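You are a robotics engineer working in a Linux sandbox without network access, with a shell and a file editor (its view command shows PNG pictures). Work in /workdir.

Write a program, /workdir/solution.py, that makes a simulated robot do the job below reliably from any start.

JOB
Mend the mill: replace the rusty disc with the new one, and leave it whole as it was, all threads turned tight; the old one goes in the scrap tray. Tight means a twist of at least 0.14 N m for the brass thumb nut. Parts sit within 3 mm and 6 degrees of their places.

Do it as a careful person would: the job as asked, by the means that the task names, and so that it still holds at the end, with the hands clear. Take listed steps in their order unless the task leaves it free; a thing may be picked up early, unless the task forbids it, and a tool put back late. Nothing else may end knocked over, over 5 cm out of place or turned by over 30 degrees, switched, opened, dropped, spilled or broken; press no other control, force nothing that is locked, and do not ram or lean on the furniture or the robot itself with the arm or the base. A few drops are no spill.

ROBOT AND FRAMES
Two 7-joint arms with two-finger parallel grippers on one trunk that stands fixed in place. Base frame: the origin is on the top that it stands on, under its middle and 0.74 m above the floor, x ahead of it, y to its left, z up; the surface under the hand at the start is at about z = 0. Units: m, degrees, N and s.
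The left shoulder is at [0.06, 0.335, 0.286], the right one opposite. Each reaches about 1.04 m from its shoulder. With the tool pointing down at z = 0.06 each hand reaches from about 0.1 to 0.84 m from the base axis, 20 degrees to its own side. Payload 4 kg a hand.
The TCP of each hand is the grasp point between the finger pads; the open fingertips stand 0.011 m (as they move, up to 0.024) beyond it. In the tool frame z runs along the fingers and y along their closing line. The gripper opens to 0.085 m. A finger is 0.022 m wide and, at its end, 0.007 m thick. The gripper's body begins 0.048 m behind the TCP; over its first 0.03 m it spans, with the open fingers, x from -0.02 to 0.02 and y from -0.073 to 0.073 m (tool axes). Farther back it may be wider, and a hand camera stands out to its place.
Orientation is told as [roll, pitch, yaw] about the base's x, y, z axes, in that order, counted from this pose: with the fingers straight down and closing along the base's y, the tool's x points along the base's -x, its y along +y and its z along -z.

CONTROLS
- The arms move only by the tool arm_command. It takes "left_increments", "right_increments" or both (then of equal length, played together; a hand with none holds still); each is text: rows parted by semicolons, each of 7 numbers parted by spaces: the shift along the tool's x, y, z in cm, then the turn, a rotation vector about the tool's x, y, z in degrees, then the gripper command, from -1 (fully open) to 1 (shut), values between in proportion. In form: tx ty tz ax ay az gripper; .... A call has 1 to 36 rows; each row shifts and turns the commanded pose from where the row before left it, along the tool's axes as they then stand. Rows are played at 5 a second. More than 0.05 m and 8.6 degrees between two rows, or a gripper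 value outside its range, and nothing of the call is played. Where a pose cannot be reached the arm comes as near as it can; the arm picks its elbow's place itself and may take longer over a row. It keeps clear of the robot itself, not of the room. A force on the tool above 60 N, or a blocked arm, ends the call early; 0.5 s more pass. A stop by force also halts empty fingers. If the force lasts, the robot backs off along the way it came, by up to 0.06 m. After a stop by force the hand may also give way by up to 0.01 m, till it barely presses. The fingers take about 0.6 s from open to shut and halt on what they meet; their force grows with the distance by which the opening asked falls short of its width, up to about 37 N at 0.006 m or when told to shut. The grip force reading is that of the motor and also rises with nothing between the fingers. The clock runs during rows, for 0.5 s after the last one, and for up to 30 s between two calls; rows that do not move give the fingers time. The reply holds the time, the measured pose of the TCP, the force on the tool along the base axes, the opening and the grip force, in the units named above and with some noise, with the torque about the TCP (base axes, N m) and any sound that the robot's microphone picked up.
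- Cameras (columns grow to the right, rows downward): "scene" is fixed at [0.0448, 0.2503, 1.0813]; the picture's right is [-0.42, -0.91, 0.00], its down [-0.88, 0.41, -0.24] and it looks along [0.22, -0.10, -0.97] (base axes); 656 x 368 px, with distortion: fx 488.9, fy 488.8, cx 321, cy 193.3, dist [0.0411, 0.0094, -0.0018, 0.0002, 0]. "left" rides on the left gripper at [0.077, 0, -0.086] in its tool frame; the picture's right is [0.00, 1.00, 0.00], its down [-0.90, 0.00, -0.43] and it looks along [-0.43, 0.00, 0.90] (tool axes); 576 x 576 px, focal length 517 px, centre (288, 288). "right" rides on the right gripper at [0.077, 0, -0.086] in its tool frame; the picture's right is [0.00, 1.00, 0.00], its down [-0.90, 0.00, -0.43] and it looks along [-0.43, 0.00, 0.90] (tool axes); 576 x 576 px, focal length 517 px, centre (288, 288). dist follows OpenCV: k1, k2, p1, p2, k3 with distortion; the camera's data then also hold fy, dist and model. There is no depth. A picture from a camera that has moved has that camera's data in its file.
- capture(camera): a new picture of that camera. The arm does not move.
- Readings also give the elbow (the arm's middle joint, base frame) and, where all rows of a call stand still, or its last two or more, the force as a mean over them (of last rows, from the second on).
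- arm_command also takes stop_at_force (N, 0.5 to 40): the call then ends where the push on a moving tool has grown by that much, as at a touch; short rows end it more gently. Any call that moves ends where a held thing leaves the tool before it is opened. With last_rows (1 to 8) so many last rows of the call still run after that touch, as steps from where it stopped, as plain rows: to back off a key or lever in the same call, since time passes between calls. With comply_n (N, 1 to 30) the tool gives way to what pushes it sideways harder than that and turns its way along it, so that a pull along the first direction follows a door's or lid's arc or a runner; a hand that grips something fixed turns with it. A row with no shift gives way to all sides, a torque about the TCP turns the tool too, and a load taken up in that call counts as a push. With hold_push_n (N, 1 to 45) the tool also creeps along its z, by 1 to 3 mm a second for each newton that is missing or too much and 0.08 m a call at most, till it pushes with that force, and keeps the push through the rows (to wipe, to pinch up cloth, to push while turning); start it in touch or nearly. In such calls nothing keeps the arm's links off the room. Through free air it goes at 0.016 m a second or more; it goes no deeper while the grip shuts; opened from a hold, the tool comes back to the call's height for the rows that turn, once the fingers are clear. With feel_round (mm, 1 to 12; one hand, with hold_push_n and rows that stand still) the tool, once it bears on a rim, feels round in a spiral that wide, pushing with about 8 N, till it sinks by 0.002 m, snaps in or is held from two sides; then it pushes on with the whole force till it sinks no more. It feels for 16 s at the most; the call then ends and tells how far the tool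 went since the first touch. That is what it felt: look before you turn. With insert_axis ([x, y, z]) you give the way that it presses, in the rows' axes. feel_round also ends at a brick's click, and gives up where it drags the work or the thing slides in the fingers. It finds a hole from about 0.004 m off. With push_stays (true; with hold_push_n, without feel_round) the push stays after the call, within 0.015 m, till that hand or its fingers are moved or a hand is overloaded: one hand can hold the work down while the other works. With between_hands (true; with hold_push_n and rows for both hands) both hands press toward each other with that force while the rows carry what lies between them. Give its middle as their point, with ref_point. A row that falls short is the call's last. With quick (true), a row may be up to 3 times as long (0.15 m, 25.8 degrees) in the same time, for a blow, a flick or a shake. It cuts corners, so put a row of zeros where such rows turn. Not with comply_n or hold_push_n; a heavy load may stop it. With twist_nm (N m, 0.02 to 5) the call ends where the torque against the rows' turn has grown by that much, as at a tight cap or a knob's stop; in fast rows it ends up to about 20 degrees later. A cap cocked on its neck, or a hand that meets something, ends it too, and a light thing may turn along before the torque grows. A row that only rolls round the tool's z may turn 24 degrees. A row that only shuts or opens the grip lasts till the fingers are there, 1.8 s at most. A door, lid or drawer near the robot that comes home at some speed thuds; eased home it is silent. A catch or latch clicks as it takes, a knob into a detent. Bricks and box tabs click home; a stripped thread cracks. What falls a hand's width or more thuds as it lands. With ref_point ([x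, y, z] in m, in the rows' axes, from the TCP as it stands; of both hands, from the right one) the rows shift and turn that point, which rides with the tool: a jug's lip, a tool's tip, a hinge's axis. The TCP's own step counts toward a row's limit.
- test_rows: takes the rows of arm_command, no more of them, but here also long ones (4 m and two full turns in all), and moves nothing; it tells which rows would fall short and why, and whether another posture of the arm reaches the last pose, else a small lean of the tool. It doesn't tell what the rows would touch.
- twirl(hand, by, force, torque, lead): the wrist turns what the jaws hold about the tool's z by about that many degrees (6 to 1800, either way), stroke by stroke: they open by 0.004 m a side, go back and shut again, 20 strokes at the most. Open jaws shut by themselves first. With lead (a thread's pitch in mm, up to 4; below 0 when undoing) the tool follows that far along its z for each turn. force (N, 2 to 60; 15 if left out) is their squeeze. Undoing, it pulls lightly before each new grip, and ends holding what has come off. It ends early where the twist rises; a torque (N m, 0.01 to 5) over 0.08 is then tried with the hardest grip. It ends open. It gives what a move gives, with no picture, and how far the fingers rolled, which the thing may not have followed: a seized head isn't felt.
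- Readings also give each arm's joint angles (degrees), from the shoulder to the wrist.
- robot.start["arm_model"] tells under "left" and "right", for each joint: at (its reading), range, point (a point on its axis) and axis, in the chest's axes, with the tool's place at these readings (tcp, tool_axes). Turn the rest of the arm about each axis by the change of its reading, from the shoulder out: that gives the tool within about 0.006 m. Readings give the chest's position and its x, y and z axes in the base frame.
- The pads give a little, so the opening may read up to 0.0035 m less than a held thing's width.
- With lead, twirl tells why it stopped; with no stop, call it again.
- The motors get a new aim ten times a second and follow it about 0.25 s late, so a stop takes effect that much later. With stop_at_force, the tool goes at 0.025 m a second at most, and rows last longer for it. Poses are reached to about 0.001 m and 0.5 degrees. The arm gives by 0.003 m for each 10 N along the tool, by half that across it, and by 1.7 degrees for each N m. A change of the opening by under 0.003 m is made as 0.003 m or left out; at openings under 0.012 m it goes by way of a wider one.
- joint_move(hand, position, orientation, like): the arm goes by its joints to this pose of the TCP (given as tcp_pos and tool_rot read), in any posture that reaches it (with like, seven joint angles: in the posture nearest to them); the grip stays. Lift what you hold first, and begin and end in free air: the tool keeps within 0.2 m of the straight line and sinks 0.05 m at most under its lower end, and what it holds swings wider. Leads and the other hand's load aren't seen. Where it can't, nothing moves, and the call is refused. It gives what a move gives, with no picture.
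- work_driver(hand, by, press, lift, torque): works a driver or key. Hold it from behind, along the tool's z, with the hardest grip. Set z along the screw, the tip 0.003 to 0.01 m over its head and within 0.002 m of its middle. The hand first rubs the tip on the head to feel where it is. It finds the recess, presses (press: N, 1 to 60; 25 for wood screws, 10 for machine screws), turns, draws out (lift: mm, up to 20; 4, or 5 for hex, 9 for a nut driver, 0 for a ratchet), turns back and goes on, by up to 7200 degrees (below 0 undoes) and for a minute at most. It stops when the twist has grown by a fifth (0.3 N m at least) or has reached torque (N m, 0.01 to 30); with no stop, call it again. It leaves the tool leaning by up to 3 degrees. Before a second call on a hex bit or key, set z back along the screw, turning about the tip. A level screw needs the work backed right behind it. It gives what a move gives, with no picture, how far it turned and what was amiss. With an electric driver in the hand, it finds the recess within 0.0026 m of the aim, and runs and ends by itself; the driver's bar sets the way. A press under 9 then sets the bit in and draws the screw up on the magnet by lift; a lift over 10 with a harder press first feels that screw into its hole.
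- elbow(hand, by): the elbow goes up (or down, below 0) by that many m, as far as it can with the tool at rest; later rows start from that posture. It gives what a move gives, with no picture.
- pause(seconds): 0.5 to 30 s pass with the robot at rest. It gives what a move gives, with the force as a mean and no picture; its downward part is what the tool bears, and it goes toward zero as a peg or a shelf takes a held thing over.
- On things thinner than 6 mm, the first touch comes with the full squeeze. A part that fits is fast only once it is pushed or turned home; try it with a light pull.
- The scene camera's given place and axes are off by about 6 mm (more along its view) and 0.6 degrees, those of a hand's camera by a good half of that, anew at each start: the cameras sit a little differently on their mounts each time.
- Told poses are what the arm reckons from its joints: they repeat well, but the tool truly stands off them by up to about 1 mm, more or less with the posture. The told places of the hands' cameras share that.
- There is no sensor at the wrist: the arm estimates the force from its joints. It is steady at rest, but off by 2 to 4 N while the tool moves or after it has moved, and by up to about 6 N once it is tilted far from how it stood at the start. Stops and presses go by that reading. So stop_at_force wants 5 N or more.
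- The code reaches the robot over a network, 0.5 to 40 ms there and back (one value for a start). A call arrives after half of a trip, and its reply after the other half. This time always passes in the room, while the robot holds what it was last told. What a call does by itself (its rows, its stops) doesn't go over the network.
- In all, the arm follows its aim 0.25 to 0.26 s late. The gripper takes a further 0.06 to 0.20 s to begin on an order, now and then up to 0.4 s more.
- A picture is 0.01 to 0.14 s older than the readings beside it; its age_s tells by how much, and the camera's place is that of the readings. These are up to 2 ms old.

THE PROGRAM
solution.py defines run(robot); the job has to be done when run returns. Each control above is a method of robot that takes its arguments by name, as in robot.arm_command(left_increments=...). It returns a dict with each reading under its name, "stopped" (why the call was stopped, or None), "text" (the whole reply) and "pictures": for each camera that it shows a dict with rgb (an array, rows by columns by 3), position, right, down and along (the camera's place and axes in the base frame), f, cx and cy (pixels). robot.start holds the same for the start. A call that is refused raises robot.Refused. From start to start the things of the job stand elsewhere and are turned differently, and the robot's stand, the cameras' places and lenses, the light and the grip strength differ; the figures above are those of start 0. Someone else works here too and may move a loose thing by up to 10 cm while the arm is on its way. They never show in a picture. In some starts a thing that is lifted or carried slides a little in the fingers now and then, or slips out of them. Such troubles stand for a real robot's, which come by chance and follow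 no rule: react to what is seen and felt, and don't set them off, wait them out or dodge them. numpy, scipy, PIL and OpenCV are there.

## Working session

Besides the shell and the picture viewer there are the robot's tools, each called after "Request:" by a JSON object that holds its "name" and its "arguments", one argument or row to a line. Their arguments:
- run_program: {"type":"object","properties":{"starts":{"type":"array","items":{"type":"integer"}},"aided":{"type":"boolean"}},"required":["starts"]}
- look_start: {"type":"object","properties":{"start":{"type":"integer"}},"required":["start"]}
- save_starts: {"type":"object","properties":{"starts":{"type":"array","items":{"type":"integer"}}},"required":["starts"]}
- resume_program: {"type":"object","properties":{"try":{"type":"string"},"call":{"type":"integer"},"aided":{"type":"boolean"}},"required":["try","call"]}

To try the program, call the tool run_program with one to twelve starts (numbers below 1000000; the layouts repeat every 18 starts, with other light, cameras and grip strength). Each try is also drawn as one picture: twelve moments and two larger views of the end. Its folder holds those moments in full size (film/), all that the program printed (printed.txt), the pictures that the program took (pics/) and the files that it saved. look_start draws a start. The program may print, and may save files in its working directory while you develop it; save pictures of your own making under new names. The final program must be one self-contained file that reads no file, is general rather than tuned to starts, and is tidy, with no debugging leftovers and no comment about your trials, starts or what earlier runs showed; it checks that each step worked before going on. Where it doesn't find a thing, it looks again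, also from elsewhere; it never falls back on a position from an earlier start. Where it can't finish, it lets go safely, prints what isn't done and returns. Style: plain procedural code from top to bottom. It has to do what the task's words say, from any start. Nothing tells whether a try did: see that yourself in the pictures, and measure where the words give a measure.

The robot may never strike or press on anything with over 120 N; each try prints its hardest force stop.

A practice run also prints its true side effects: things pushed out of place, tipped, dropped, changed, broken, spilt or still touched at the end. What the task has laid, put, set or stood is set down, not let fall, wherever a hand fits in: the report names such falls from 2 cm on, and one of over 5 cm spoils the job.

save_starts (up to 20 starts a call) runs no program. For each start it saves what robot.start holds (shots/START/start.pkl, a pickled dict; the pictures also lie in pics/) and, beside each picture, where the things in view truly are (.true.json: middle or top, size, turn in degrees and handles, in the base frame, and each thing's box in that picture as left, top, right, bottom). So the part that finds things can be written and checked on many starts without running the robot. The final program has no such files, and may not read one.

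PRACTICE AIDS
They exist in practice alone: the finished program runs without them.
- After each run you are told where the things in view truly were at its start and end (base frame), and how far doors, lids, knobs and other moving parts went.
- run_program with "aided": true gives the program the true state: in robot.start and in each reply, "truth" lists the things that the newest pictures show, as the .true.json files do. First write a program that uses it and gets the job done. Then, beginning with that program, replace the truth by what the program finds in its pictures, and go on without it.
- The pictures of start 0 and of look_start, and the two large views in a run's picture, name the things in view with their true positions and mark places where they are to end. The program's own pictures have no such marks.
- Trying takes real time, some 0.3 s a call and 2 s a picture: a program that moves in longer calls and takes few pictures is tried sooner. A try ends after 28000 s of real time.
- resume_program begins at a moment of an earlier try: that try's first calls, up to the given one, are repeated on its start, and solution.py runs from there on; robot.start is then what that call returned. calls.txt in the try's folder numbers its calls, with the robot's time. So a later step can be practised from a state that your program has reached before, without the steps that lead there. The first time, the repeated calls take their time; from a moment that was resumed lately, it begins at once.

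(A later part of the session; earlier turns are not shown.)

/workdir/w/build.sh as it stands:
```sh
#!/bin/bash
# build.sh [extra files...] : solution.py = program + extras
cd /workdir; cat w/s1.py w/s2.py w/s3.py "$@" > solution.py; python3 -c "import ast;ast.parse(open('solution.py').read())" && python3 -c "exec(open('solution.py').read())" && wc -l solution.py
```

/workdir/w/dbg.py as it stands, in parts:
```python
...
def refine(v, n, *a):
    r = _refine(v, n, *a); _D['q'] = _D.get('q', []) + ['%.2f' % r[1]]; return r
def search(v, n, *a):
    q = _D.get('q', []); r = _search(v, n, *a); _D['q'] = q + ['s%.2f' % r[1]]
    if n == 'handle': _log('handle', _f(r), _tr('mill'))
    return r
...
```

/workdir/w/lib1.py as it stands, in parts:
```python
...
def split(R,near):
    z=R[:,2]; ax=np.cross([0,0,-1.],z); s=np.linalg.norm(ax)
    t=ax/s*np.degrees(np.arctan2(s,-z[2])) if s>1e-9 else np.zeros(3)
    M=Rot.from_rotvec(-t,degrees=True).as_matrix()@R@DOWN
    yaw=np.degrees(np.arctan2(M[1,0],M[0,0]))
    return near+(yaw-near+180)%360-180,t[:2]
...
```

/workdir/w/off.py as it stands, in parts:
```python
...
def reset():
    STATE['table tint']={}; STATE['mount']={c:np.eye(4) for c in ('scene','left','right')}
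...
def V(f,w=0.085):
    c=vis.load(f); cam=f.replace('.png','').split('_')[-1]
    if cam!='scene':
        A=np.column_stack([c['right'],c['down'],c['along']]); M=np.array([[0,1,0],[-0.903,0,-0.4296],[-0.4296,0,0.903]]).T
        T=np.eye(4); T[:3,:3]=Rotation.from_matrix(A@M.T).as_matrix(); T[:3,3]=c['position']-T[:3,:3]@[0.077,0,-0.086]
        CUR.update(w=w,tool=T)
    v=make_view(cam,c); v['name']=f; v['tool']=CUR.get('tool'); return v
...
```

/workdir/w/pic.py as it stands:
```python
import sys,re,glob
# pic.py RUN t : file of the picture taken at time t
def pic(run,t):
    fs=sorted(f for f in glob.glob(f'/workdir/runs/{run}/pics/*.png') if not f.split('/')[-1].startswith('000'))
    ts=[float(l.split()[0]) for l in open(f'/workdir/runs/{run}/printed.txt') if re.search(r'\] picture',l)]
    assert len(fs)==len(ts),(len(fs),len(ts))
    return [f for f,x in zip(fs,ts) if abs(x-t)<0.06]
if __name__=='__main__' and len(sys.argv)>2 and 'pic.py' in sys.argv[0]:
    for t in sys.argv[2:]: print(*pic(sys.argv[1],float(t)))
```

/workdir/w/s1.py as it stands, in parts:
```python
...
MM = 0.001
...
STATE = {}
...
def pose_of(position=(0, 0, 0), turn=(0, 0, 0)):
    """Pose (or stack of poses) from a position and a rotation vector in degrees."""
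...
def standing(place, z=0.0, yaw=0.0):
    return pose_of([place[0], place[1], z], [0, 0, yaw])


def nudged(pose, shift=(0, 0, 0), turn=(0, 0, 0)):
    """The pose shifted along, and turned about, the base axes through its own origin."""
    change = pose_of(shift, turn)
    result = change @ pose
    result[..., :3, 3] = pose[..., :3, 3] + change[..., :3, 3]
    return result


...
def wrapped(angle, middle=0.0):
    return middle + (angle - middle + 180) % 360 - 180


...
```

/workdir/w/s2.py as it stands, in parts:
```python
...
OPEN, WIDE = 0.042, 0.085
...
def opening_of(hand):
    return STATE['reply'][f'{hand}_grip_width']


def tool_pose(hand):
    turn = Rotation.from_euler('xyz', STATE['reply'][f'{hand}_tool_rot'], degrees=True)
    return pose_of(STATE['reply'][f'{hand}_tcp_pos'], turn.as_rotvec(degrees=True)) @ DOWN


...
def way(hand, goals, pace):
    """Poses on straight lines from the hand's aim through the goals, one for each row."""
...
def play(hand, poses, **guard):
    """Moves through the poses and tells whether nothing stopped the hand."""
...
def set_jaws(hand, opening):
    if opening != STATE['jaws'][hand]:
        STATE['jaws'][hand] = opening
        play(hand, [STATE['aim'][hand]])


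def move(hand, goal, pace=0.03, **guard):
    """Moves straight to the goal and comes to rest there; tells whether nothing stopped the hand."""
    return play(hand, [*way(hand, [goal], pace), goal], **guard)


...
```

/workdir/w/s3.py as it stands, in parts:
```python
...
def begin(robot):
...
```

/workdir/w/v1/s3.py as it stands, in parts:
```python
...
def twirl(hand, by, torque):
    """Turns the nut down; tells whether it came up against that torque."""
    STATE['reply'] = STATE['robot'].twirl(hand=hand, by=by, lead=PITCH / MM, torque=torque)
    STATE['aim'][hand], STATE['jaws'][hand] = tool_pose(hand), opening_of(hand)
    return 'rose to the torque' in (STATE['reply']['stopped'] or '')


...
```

View /workdir/w/o.png

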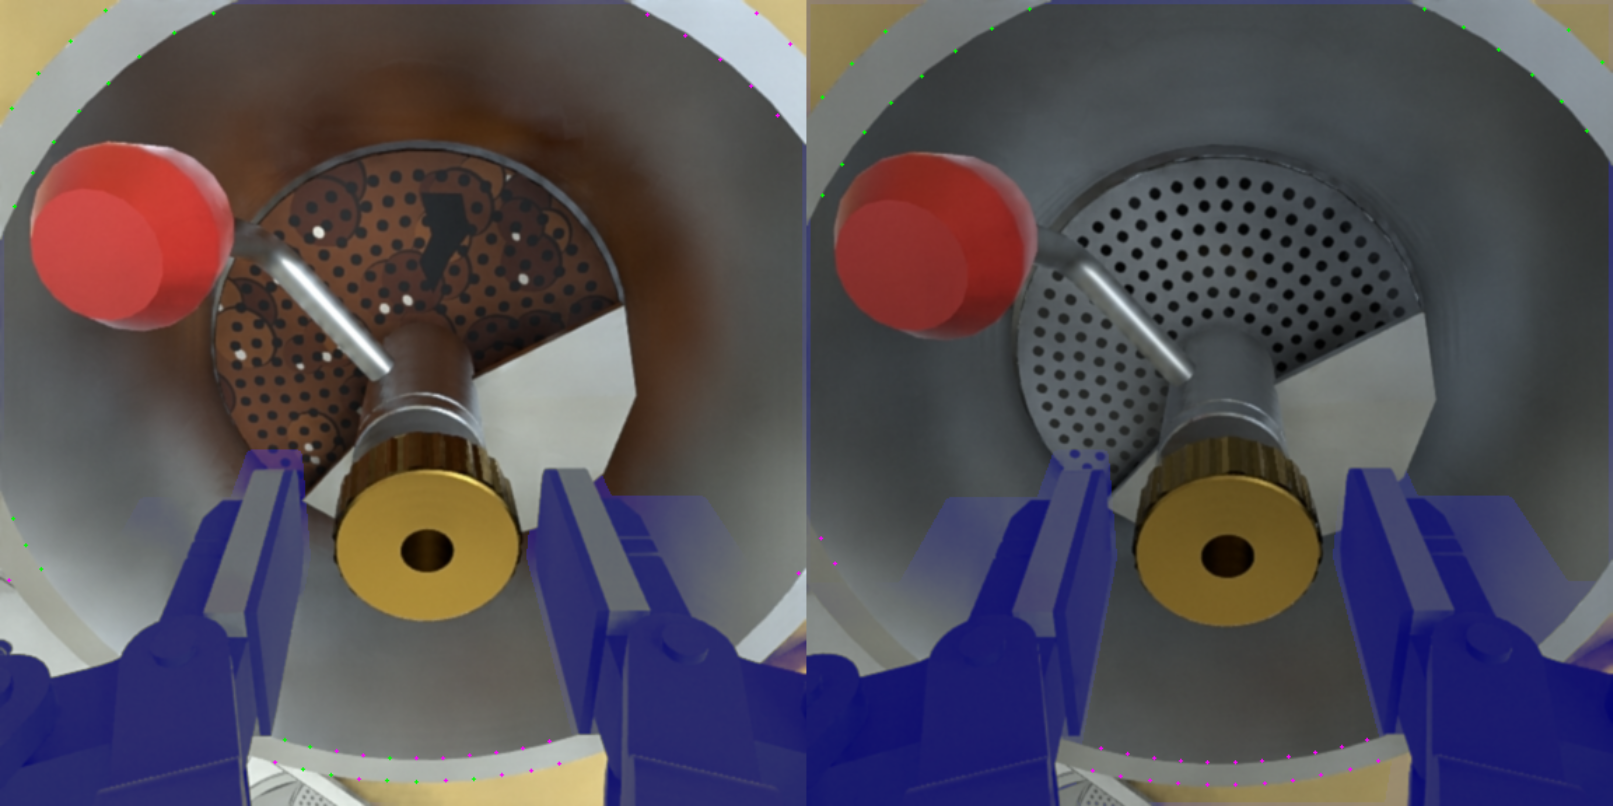

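```bash
cd /workdir && cat > w/t10.py <<'E'
exec(open('/workdir/w/off.py').read()); import re
from pic import pic
for run in ('022_start0','022_start7','022_start3','022_start11'):
    reset(); L=open(f'/workdir/runs/{run}/printed.txt').read().split('\n')
    c=[l for l in L if 'calibrate' in l][0]; n=[float(x) for x in re.findall(r'-?\d+\.?\d*',c.split('True')[1])][:6]
    STATE['mount']['left']=pose_of(np.array(n[:3])*MM,n[3:]); print(run,n)
    for i,l in enumerate(L[:-1]):
        if 'track [view mill' in l and 'track [view nut' in L[i+1] and i%3==0:
            t=float(l.split()[0]); f=pic(run,t)[-1]
            if 'left' not in f: continue
            m=np.array([float(x) for x in re.search(r'\((\S+) (\S+)',l).groups()])*MM
            nz=float(re.search(r'\(\S+ \S+ (\S+)',L[i+1]).group(1)); tz=1000*float(re.search(r'z\[([\d.]+)',L[i+1]).group(1))
            v=V(f,0.042); p,q=refine([v],'mill',standing(m),[.005,.005,0,0,0,0]); p2,q2=refine([v],'mill',standing(m),[.005,.005,.001,0,0,0])
            print('%6.1f'%t,'tcp z %.0f'%(v['tool'][2,3]*1000),'%.2f -> %.2f'%(q,q2),np.round((p2-p)[:3,3]*1000,2),'nut err %.1f'%(nz-tz))
E
python3 w/t10.py
```

```text
022_start0 [1.37, 1.86, -3.39, -0.14, -0.19, 0.03]
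  98.6 tcp z 136 0.77 -> 0.98 [0.03 0.02 0.31] nut err 0.1
 155.4 tcp z 137 0.61 -> 0.98 [0.04 0.02 0.38] nut err 0.6
 210.9 tcp z 139 0.95 -> 0.98 [ 0.01 -0.    0.21] nut err -0.1
 627.1 tcp z 222 0.98 -> 0.98 [-0.01 -0.01  0.33] nut err 0.1
 655.4 tcp z 141 1.00 -> 1.00 [-0.   -0.    0.06] nut err -0.4
 748.8 tcp z 137 0.98 -> 1.00 [ 0.01 -0.02  0.19] nut err 0.3
 835.2 tcp z 136 0.53 -> 1.00 [-0.1  -0.09  0.71] nut err -0.8
022_start7 [-3.21, 2.71, 2.43, -0.46, 0.12, 0.05]
  66.0 tcp z 215 1.00 -> 1.00 [ 0.   -0.    0.21] nut err 0.2
 107.8 tcp z 137 0.80 -> 1.00 [-0.02  0.02  0.28] nut err 0.1
 162.4 tcp z 139 1.00 -> 1.00 [-0.03  0.    0.1 ] nut err -0.8
 244.6 tcp z 141 0.78 -> 0.98 [-0.02  0.04  0.31] nut err -0.8
 702.8 tcp z 222 0.98 -> 0.98 [ 0.   -0.    0.01] nut err 0.4
 879.1 tcp z 138 0.98 -> 0.98 [-0.02  0.01  0.12] nut err 0.3
 966.5 tcp z 136 0.97 -> 0.97 [-0.01  0.   -0.06] nut err -1.3
022_start3 [1.47, 3.39, -3.27, -0.14, 0.25, 0.17]
  75.5 tcp z 216 0.98 -> 0.98 [-0.    0.    0.02] nut err 0.0
 117.2 tcp z 136 0.96 -> 0.96 [-0.01  0.01  0.17] nut err 0.4
 171.9 tcp z 139 0.96 -> 0.98 [-0.    0.01 -0.13] nut err -0.3
 210.4 tcp z 141 0.98 -> 0.98 [-0.   -0.    0.03] nut err -0.5
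 611.2 tcp z 223 0.95 -> 0.95 [0.01 0.   0.11] nut err 0.2
 641.4 tcp z 142 0.92 -> 1.00 [ 0.01 -0.01  0.25] nut err 0.2
 733.8 tcp z 138 0.98 -> 0.98 [ 0.   -0.    0.08] nut err 0.3
 820.3 tcp z 134 1.00 -> 1.00 [ 0.01 -0.    0.13] nut err -0.3
022_start11 [0.73, 0.41, -9.69, -0.05, 0.06, -0.62]
  92.3 tcp z 135 0.98 -> 1.00 [ 0.01 -0.01  0.23] nut err -0.4
 146.7 tcp z 138 0.63 -> 0.98 [0.07 0.04 0.48] nut err -0.8
 226.0 tcp z 140 0.99 -> 0.99 [ 0.01 -0.02  0.11] nut err -0.1
 596.1 tcp z 222 0.96 -> 0.96 [-0.01 -0.   -0.2 ] nut err -0.3
 625.5 tcp z 140 0.74 -> 0.97 [0.06 0.01 0.37] nut err -0.5
 719.2 tcp z 137 0.66 -> 0.97 [0.05 0.   0.37] nut err -0.4
 806.5 tcp z 135 0.89 -> 0.89 [-0.   0.  -0.1] nut err -1.7
```

```bash
cd /workdir && cat > w/j3.py <<'E'

def run(robot):
    begin(robot); h='left'
    def tr(tag):
        r=robot.capture(camera='left')
        print(tag,[(t['name'][:9],t['yaw']) for t in r['truth'] if t['name'] in ('mill crank','food mill bowl','brass thumb nut')])
    tr('start')
    for by,tq in ((20,0.14),(20,0.16),(-20,0.10),(-20,0.12),(-20,0.14),(-20,0.16),(-20,0.18),(-20,0.2)):
        r=robot.twirl(hand=h,by=by,torque=tq,lead=1.25*np.sign(by))
        tr('%s %s %s'%(by,tq,[l[:60] for l in r['text'].split('\n') if l.startswith(('fingers','strokes','stopped'))]))
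E
w/build.sh w/j3.py; grep twirl runs/022_start3/calls.txt | tail -2
```

```text
1343 solution.py
294 801.8 s twirl
299 819.1 s twirl
```

Request:
{"name": "resume_program", "arguments": {
  "try": "022_start3",
  "call": 299,
  "aided": true
}}

```text
start 3: the program ran to its end; ended at 901 s after 17 calls; force stops 0; side effects: none; picture: runs/023_start3/film.png
truly, at the start (base frame, m): food mill bowl middle [0.358, 0.226, 0.059], turned -82.0 degrees; new disc middle [0.152, 0.019, 0.025], turned -60.0 degrees; mill crank middle [0.361, 0.168, 0.098], turned -82.0 degrees; brass thumb nut middle [0.359, 0.181, 0.116], turned -82.0 degrees; rusty disc middle [0.359, 0.181, 0.075], turned -82.0 degrees; scrap tray top [0.31, -0.18, 0.004], turned -90.0 degrees; leaflet middle [0.603, 0.297, 0.133], turned -93.0 degrees; crank rest middle [0.32, 0.495, 0.03], turned -90.0 degrees; scrap tray middle [0.31, -0.18, 0.011], turned -90.0 degrees
truly, at the end (base frame, m): food mill bowl middle [0.358, 0.224, 0.059], turned -84.0 degrees; new disc middle [0.358, 0.179, 0.075], turned -69.0 degrees; mill crank middle [0.359, 0.165, 0.098], turned -84.0 degrees; brass thumb nut middle [0.358, 0.178, 0.116], turned -105.0 degrees; rusty disc middle [0.31, -0.18, 0.029], turned -128.0 degrees; scrap tray top [0.31, -0.18, 0.004], turned -90.0 degrees; leaflet middle [0.603, 0.297, 0.133], turned -93.0 degrees; crank rest middle [0.32, 0.495, 0.03], turned -90.0 degrees; scrap tray middle [0.31, -0.18, 0.011], turned -90.0 degrees
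start [('food mill', -84.0), ('mill cran', -85.0), ('brass thu', -180.0)]
20 0.14 ['fingers rolled: 1.0', 'strokes: 2', 'stopped: the twist at the wrist rose to the torque asked for'] [('food mill', -84.0), ('mill cran', -85.0), ('brass thu', -179.0)]
20 0.16 ['fingers rolled: 0.0', 'strokes: 2', 'stopped: the twist at the wrist rose to the torque asked for'] [('food mill', -84.0), ('mill cran', -85.0), ('brass thu', -178.0)]
-20 0.1 ['fingers rolled: 0.0', 'strokes: 2', 'stopped: the twist at the wrist rose to the torque asked for'] [('food mill', -84.0), ('mill cran', -85.0), ('brass thu', -177.0)]
-20 0.12 ['fingers rolled: 0.0', 'strokes: 2', 'stopped: the twist at the wrist rose to the torque asked for'] [('food mill', -84.0), ('mill cran', -85.0), ('brass thu', -175.0)]
-20 0.14 ['fingers rolled: 0.0', 'strokes: 2', 'stopped: the twist at the wrist rose to the torque asked for'] [('food mill', -84.0), ('mill cran', -85.0), ('brass thu', -169.0)]
-20 0.16 ['fingers rolled: -20.0', 'strokes: 2'] [('food mill', -84.0), ('mill cran', -84.0), ('brass thu', -145.0)]
-20 0.18 ['fingers rolled: -20.0', 'strokes: 1'] [('food mill', -84.0), ('mill cran', -84.0), ('brass thu', -124.0)]
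-20 0.2 ['fingers rolled: -20.0', 'strokes: 1'] [('food mill', -84.0), ('mill cran', -84.0), ('brass thu', -105.0)]
```

```bash
cd /workdir && cat > w/j3.py <<'E'

def run(robot):
    begin(robot); h='left'
    def tr(tag):
        r=robot.capture(camera='left')
        print(tag,[(t['name'][:9],t['yaw']) for t in r['truth'] if t['name'] in ('mill crank','food mill bowl','brass thumb nut')], [{k:v for k,v in t.items() if k not in ('box','centre','name','size')} for t in r['truth'] if t['name']=='brass thumb nut'] if tag=='start' else '')
    tr('start')
    for by,tq in ((-60,0.4),(90,0.04),(40,0.07),(40,0.10),(40,0.12),(40,0.14),(40,0.16),(40,0.18),(40,0.2),(40,0.22),(40,0.25),(40,0.28),(40,0.32),(-20,0.16),(-20,0.2),(-20,0.24)):
        r=robot.twirl(hand=h,by=by,torque=tq,lead=1.25*np.sign(by))
        tr('%s %s %s'%(by,tq,[l[:60] for l in r['text'].split('\n') if l.startswith(('fingers','strokes','stopped','sound','heard'))]))
E
w/build.sh w/j3.py
```

```text
1343 solution.py
```

Request:
{"name": "resume_program", "arguments": {
  "try": "022_start3",
  "call": 299,
  "aided": true
}}

```text
start 3: the program ran to its end; ended at 996 s after 33 calls; force stops 0; side effects: none; picture: runs/024_start3/film.png
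truly, at the start (base frame, m): food mill bowl middle [0.358, 0.226, 0.059], turned -82.0 degrees; new disc middle [0.152, 0.019, 0.025], turned -60.0 degrees; mill crank middle [0.361, 0.168, 0.098], turned -82.0 degrees; brass thumb nut middle [0.359, 0.181, 0.116], turned -82.0 degrees; rusty disc middle [0.359, 0.181, 0.075], turned -82.0 degrees; scrap tray top [0.31, -0.18, 0.004], turned -90.0 degrees; leaflet middle [0.603, 0.297, 0.133], turned -93.0 degrees; crank rest middle [0.32, 0.495, 0.03], turned -90.0 degrees; scrap tray middle [0.31, -0.18, 0.011], turned -90.0 degrees
truly, at the end (base frame, m): food mill bowl middle [0.371, 0.223, 0.059], turned -103.0 degrees; new disc middle [0.357, 0.181, 0.075], turned -88.0 degrees; mill crank middle [0.354, 0.167, 0.098], turned -102.0 degrees; brass thumb nut middle [0.357, 0.18, 0.116], turned -176.0 degrees; rusty disc middle [0.31, -0.18, 0.029], turned -128.0 degrees; scrap tray top [0.31, -0.18, 0.004], turned -90.0 degrees; leaflet middle [0.603, 0.297, 0.133], turned -93.0 degrees; crank rest middle [0.32, 0.495, 0.03], turned -90.0 degrees; scrap tray middle [0.31, -0.18, 0.011], turned -90.0 degrees
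84.0), ('mill cran', -85.0), ('brass thu', -156.0)] 
40 0.07 ['fingers rolled: 2.0', 'strokes: 2', 'stopped: the twist at the wrist rose to the torque asked for'] [('food mill', -84.0), ('mill cran', -85.0), ('brass thu', -161.0)] 
40 0.1 ['fingers rolled: 2.0', 'strokes: 2', 'stopped: the twist at the wrist rose to the torque asked for'] [('food mill', -84.0), ('mill cran', -84.0), ('brass thu', -166.0)] 
40 0.12 ['fingers rolled: 1.0', 'strokes: 2', 'stopped: the twist at the wrist rose to the torque asked for'] [('food mill', -84.0), ('mill cran', -84.0), ('brass thu', -168.0)] 
40 0.14 ['fingers rolled: 2.0', 'strokes: 2', 'stopped: the twist at the wrist rose to the torque asked for'] [('food mill', -84.0), ('mill cran', -84.0), ('brass thu', -170.0)] 
40 0.16 ['fingers rolled: 2.0', 'strokes: 2', 'stopped: the twist at the wrist rose to the torque asked for'] [('food mill', -84.0), ('mill cran', -84.0), ('brass thu', -173.0)] 
40 0.18 ['fingers rolled: 1.0', 'strokes: 2', 'stopped: the twist at the wrist rose to the torque asked for'] [('food mill', -84.0), ('mill cran', -84.0), ('brass thu', -177.0)] 
40 0.2 ['fingers rolled: 1.0', 'strokes: 2', 'stopped: the twist at the wrist rose to the torque asked for'] [('food mill', -84.0), ('mill cran', -84.0), ('brass thu', -179.0)] 
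40 0.22 ['fingers rolled: 1.0', 'strokes: 2', 'stopped: the twist at the wrist rose to the torque asked for'] [('food mill', -86.0), ('mill cran', -86.0), ('brass thu', 179.0)] 
40 0.25 ['fingers rolled: 2.0', 'strokes: 2', 'stopped: the twist at the wrist rose to the torque asked for'] [('food mill', -90.0), ('mill cran', -90.0), ('brass thu', 174.0)] 
40 0.28 ['fingers rolled: 2.0', 'strokes: 2', 'stopped: the twist at the wrist rose to the torque asked for'] [('food mill', -95.0), ('mill cran', -94.0), ('brass thu', 169.0)] 
40 0.32 ['fingers rolled: 1.0', 'strokes: 2', 'stopped: the twist at the wrist rose to the torque asked for'] [('food mill', -103.0), ('mill cran', -102.0), ('brass thu', 161.0)] 
-20 0.16 ['fingers rolled: 0.0', 'strokes: 2', 'stopped: the twist at the wrist rose to the torque asked for'] [('food mill', -103.0), ('mill cran', -102.0), ('brass thu', 163.0)] 
-20 0.2 ['fingers rolled: -1.0', 'strokes: 2', 'stopped: the twist at the wrist rose to the torque asked for'] [('food mill', -103.0), ('mill cran', -102.0), ('brass thu', 165.0)] 
-20 0.24 ['fingers rolled: -20.0', 'strokes: 1'] [('food mill', -103.0), ('mill cran', -102.0), ('brass thu', -176.0)]
```

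```bash
cd /workdir && cat > w/j3.py <<'E'

def run(robot):
    begin(robot); h='left'
    def tr(tag):
        r=robot.capture(camera='left'); y={t['name']:t['yaw'] for t in r['truth'] if 'yaw' in t}
        print(tag,'mill',y['food mill bowl'],'rel',wrapped(y['brass thumb nut']-y['food mill bowl']),'F',STATE['reply']['left_contact_force'],'T',STATE['reply']['left_torque'][2],'yaw',STATE['reply']['left_tool_rot'][2],[l[:50] for l in STATE['reply']['text'].split('\n') if l.startswith(('stopped','sound','heard'))])
    def tw(by,tq):
        STATE['reply']=robot.twirl(hand=h,by=by,torque=tq,lead=1.25*np.sign(by)); STATE['aim'][h],STATE['jaws'][h]=tool_pose(h),opening_of(h); tr('twirl %s %s'%(by,tq))
    for twist in (0.1,0.2,0.25):
        tw(-50,0.4); tw(90,0.05); set_jaws(h,0.02); tr('grip')
        p=STATE['aim'][h]; move(h,nudged(p,[0,0,-0.003])); tr('press')
        play(h,[nudged(p,[0,0,-0.003],[0,0,-a]) for a in np.arange(1,37)],twist_nm=twist); tr('twist_nm %s'%twist)
        set_jaws(h,OPEN); move(h,p); tr('open')
    tw(-50,0.4); tw(90,0.05); set_jaws(h,0.02)
    p=STATE['aim'][h]
    for a in (0,4,8,12,16,20,25,30,40,50,60,75):
        play(h,[*way(h,[nudged(p,[0,0,-0.003],[0,0,-a])],0.03)]); tr('turn %d'%a)
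E
w/build.sh w/j3.py
```

```text
1350 solution.py
```

Request:
{"name": "resume_program", "arguments": {
  "try": "022_start3",
  "call": 299,
  "aided": true
}}

```text
start 3: the program ran to its end; ended at 928 s after 68 calls; force stops 0; side effects: fm nut is still touched; picture: runs/025_start3/film.png
truly, at the start (base frame, m): food mill bowl middle [0.358, 0.226, 0.059], turned -82.0 degrees; new disc middle [0.152, 0.019, 0.025], turned -60.0 degrees; mill crank middle [0.361, 0.168, 0.098], turned -82.0 degrees; brass thumb nut middle [0.359, 0.181, 0.116], turned -82.0 degrees; rusty disc middle [0.359, 0.181, 0.075], turned -82.0 degrees; scrap tray top [0.31, -0.18, 0.004], turned -90.0 degrees; leaflet middle [0.603, 0.297, 0.133], turned -93.0 degrees; crank rest middle [0.32, 0.495, 0.03], turned -90.0 degrees; scrap tray middle [0.31, -0.18, 0.011], turned -90.0 degrees
truly, at the end (base frame, m): food mill bowl middle [0.358, 0.223, 0.059], turned -85.0 degrees; new disc middle [0.358, 0.178, 0.075], turned -70.0 degrees; mill crank middle [0.359, 0.165, 0.098], turned -85.0 degrees; brass thumb nut middle [0.358, 0.178, 0.116], turned 178.0 degrees; rusty disc middle [0.31, -0.18, 0.029], turned -128.0 degrees; scrap tray top [0.31, -0.18, 0.004], turned -90.0 degrees; leaflet middle [0.603, 0.297, 0.133], turned -93.0 degrees; crank rest middle [0.32, 0.495, 0.03], turned -90.0 degrees; scrap tray middle [0.31, -0.18, 0.011], turned -90.0 degrees
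 -74.0 F [-0.4, 1.7, 1.5] T -0.19 yaw -112.2 ['stopped: the twist at the wrist rose to the torque']
grip mill -84.0 rel -74.0 F [-0.5, 1.7, 1.6] T -0.19 yaw -112.2 []
press mill -84.0 rel -74.0 F [-2.1, 2.6, 8.9] T -0.19 yaw -112.2 []
twist_nm 0.1 mill -84.0 rel -74.0 F [-0.6, 1.8, 2.1] T -0.21 yaw -112.7 ['stopped in row 2 (left hand): the torque grew by t']
open mill -84.0 rel -74.0 F [-0.9, 1.4, 1.8] T -0.12 yaw -112.2 []
twirl -50 0.4 mill -84.0 rel -24.0 F [0.9, 1.1, 0.3] T -0.14 yaw -62.0 []
twirl 90 0.05 mill -84.0 rel -74.0 F [-0.8, 1.6, -0.2] T -0.23 yaw -71.4 ['stopped: the twist at the wrist rose to the torque']
grip mill -84.0 rel -74.0 F [-0.7, 1.7, -0.1] T -0.24 yaw -71.4 []
press mill -84.0 rel -74.0 F [-2.3, 2.5, 7.3] T -0.23 yaw -71.4 []
twist_nm 0.2 mill -84.0 rel -77.0 F [-1.1, 2.5, 0.7] T -0.18 yaw -73.9 ['stopped in row 4 (left hand): the torque grew by t']
open mill -84.0 rel -77.0 F [-1.2, 2.5, 0.6] T -0.09 yaw -71.3 []
twirl -50 0.4 mill -84.0 rel -27.0 F [-0.9, 2.2, 1.5] T -0.23 yaw -21.4 []
twirl 90 0.05 mill -84.0 rel -83.0 F [-1.8, 0.0, 1.0] T -0.12 yaw -33.8 ['stopped: the twist at the wrist rose to the torque']
grip mill -84.0 rel -83.0 F [-1.8, 0.0, 1.1] T -0.11 yaw -33.8 []
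press mill -84.0 rel -83.0 F [-3.5, 1.0, 8.8] T -0.12 yaw -33.8 []
twist_nm 0.25 mill -84.0 rel -90.0 F [-1.5, -0.2, 1.9] T -0.05 yaw -40.6 ['stopped in row 8 (left hand): the torque grew by t']
open mill -84.0 rel -89.0 F [-0.7, 2.0, 1.6] T -0.1 yaw -34.0 []
twirl -50 0.4 mill -85.0 rel -38.0 F [-0.8, 0.8, 0.3] T -0.14 yaw 16.2 []
twirl 90 0.05 mill -85.0 rel -55.0 F [-0.6, 1.6, 1.3] T -0.18 yaw -2.1 ['stopped: the twist at the wrist rose to the torque']
turn 0 mill -85.0 rel -55.0 F [-2.3, 2.3, 9.6] T -0.22 yaw -2.2 []
turn 4 mill -85.0 rel -58.0 F [-2.5, 2.3, 9.8] T -0.12 yaw -5.7 []
turn 8 mill -85.0 rel -63.0 F [-2.3, 2.1, 9.7] T -0.12 yaw -9.8 []
turn 12 mill -85.0 rel -66.0 F [-3.2, 2.8, 9.0] T -0.11 yaw -13.9 []
turn 16 mill -85.0 rel -70.0 F [-3.6, 2.9, 9.1] T -0.14 yaw -17.6 []
turn 20 mill -85.0 rel -74.0 F [-2.4, 2.2, 8.9] T -0.17 yaw -21.5 []
turn 25 mill -85.0 rel -78.0 F [-3.4, 3.3, 9.1] T -0.06 yaw -26.5 []
turn 30 mill -85.0 rel -83.0 F [-2.7, 2.0, 9.4] T 0.05 yaw -31.7 []
turn 40 mill -85.0 rel -92.0 F [-1.5, 1.1, 6.5] T 0.1 yaw -41.4 []
turn 50 mill -85.0 rel -97.0 F [0.7, 0.2, 5.5] T 0.24 yaw -51.0 []
turn 60 mill -85.0 rel -97.0 F [-0.4, 1.3, 5.4] T 0.14 yaw -61.6 []
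turn 75 mill -85.0 rel -97.0 F [-0.3, 0.6, 4.5] T 0.14 yaw -76.5 []
```

```bash
cd /workdir && cat $(ls -d runs/*_start3 | tail -1)/printed.txt | cut -c1-170
```

```text
twirl -50 0.4 mill -84.0 rel -57.0 F [-0.8, 0.9, 0.6] T -0.1 yaw -96.5 []
twirl 90 0.05 mill -84.0 rel -74.0 F [-0.4, 1.7, 1.5] T -0.19 yaw -112.2 ['stopped: the twist at the wrist rose to the torque']
grip mill -84.0 rel -74.0 F [-0.5, 1.7, 1.6] T -0.19 yaw -112.2 []
press mill -84.0 rel -74.0 F [-2.1, 2.6, 8.9] T -0.19 yaw -112.2 []
twist_nm 0.1 mill -84.0 rel -74.0 F [-0.6, 1.8, 2.1] T -0.21 yaw -112.7 ['stopped in row 2 (left hand): the torque grew by t']
open mill -84.0 rel -74.0 F [-0.9, 1.4, 1.8] T -0.12 yaw -112.2 []
twirl -50 0.4 mill -84.0 rel -24.0 F [0.9, 1.1, 0.3] T -0.14 yaw -62.0 []
twirl 90 0.05 mill -84.0 rel -74.0 F [-0.8, 1.6, -0.2] T -0.23 yaw -71.4 ['stopped: the twist at the wrist rose to the torque']
grip mill -84.0 rel -74.0 F [-0.7, 1.7, -0.1] T -0.24 yaw -71.4 []
press mill -84.0 rel -74.0 F [-2.3, 2.5, 7.3] T -0.23 yaw -71.4 []
twist_nm 0.2 mill -84.0 rel -77.0 F [-1.1, 2.5, 0.7] T -0.18 yaw -73.9 ['stopped in row 4 (left hand): the torque grew by t']
open mill -84.0 rel -77.0 F [-1.2, 2.5, 0.6] T -0.09 yaw -71.3 []
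twirl -50 0.4 mill -84.0 rel -27.0 F [-0.9, 2.2, 1.5] T -0.23 yaw -21.4 []
twirl 90 0.05 mill -84.0 rel -83.0 F [-1.8, 0.0, 1.0] T -0.12 yaw -33.8 ['stopped: the twist at the wrist rose to the torque']
grip mill -84.0 rel -83.0 F [-1.8, 0.0, 1.1] T -0.11 yaw -33.8 []
press mill -84.0 rel -83.0 F [-3.5, 1.0, 8.8] T -0.12 yaw -33.8 []
twist_nm 0.25 mill -84.0 rel -90.0 F [-1.5, -0.2, 1.9] T -0.05 yaw -40.6 ['stopped in row 8 (left hand): the torque grew by t']
open mill -84.0 rel -89.0 F [-0.7, 2.0, 1.6] T -0.1 yaw -34.0 []
twirl -50 0.4 mill -85.0 rel -38.0 F [-0.8, 0.8, 0.3] T -0.14 yaw 16.2 []
twirl 90 0.05 mill -85.0 rel -55.0 F [-0.6, 1.6, 1.3] T -0.18 yaw -2.1 ['stopped: the twist at the wrist rose to the torque']
turn 0 mill -85.0 rel -55.0 F [-2.3, 2.3, 9.6] T -0.22 yaw -2.2 []
turn 4 mill -85.0 rel -58.0 F [-2.5, 2.3, 9.8] T -0.12 yaw -5.7 []
turn 8 mill -85.0 rel -63.0 F [-2.3, 2.1, 9.7] T -0.12 yaw -9.8 []
turn 12 mill -85.0 rel -66.0 F [-3.2, 2.8, 9.0] T -0.11 yaw -13.9 []
turn 16 mill -85.0 rel -70.0 F [-3.6, 2.9, 9.1] T -0.14 yaw -17.6 []
turn 20 mill -85.0 rel -74.0 F [-2.4, 2.2, 8.9] T -0.17 yaw -21.5 []
turn 25 mill -85.0 rel -78.0 F [-3.4, 3.3, 9.1] T -0.06 yaw -26.5 []
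turn 30 mill -85.0 rel -83.0 F [-2.7, 2.0, 9.4] T 0.05 yaw -31.7 []
turn 40 mill -85.0 rel -92.0 F [-1.5, 1.1, 6.5] T 0.1 yaw -41.4 []
turn 50 mill -85.0 rel -97.0 F [0.7, 0.2, 5.5] T 0.24 yaw -51.0 []
turn 60 mill -85.0 rel -97.0 F [-0.4, 1.3, 5.4] T 0.14 yaw -61.6 []
turn 75 mill -85.0 rel -97.0 F [-0.3, 0.6, 4.5] T 0.14 yaw -76.5 []
```

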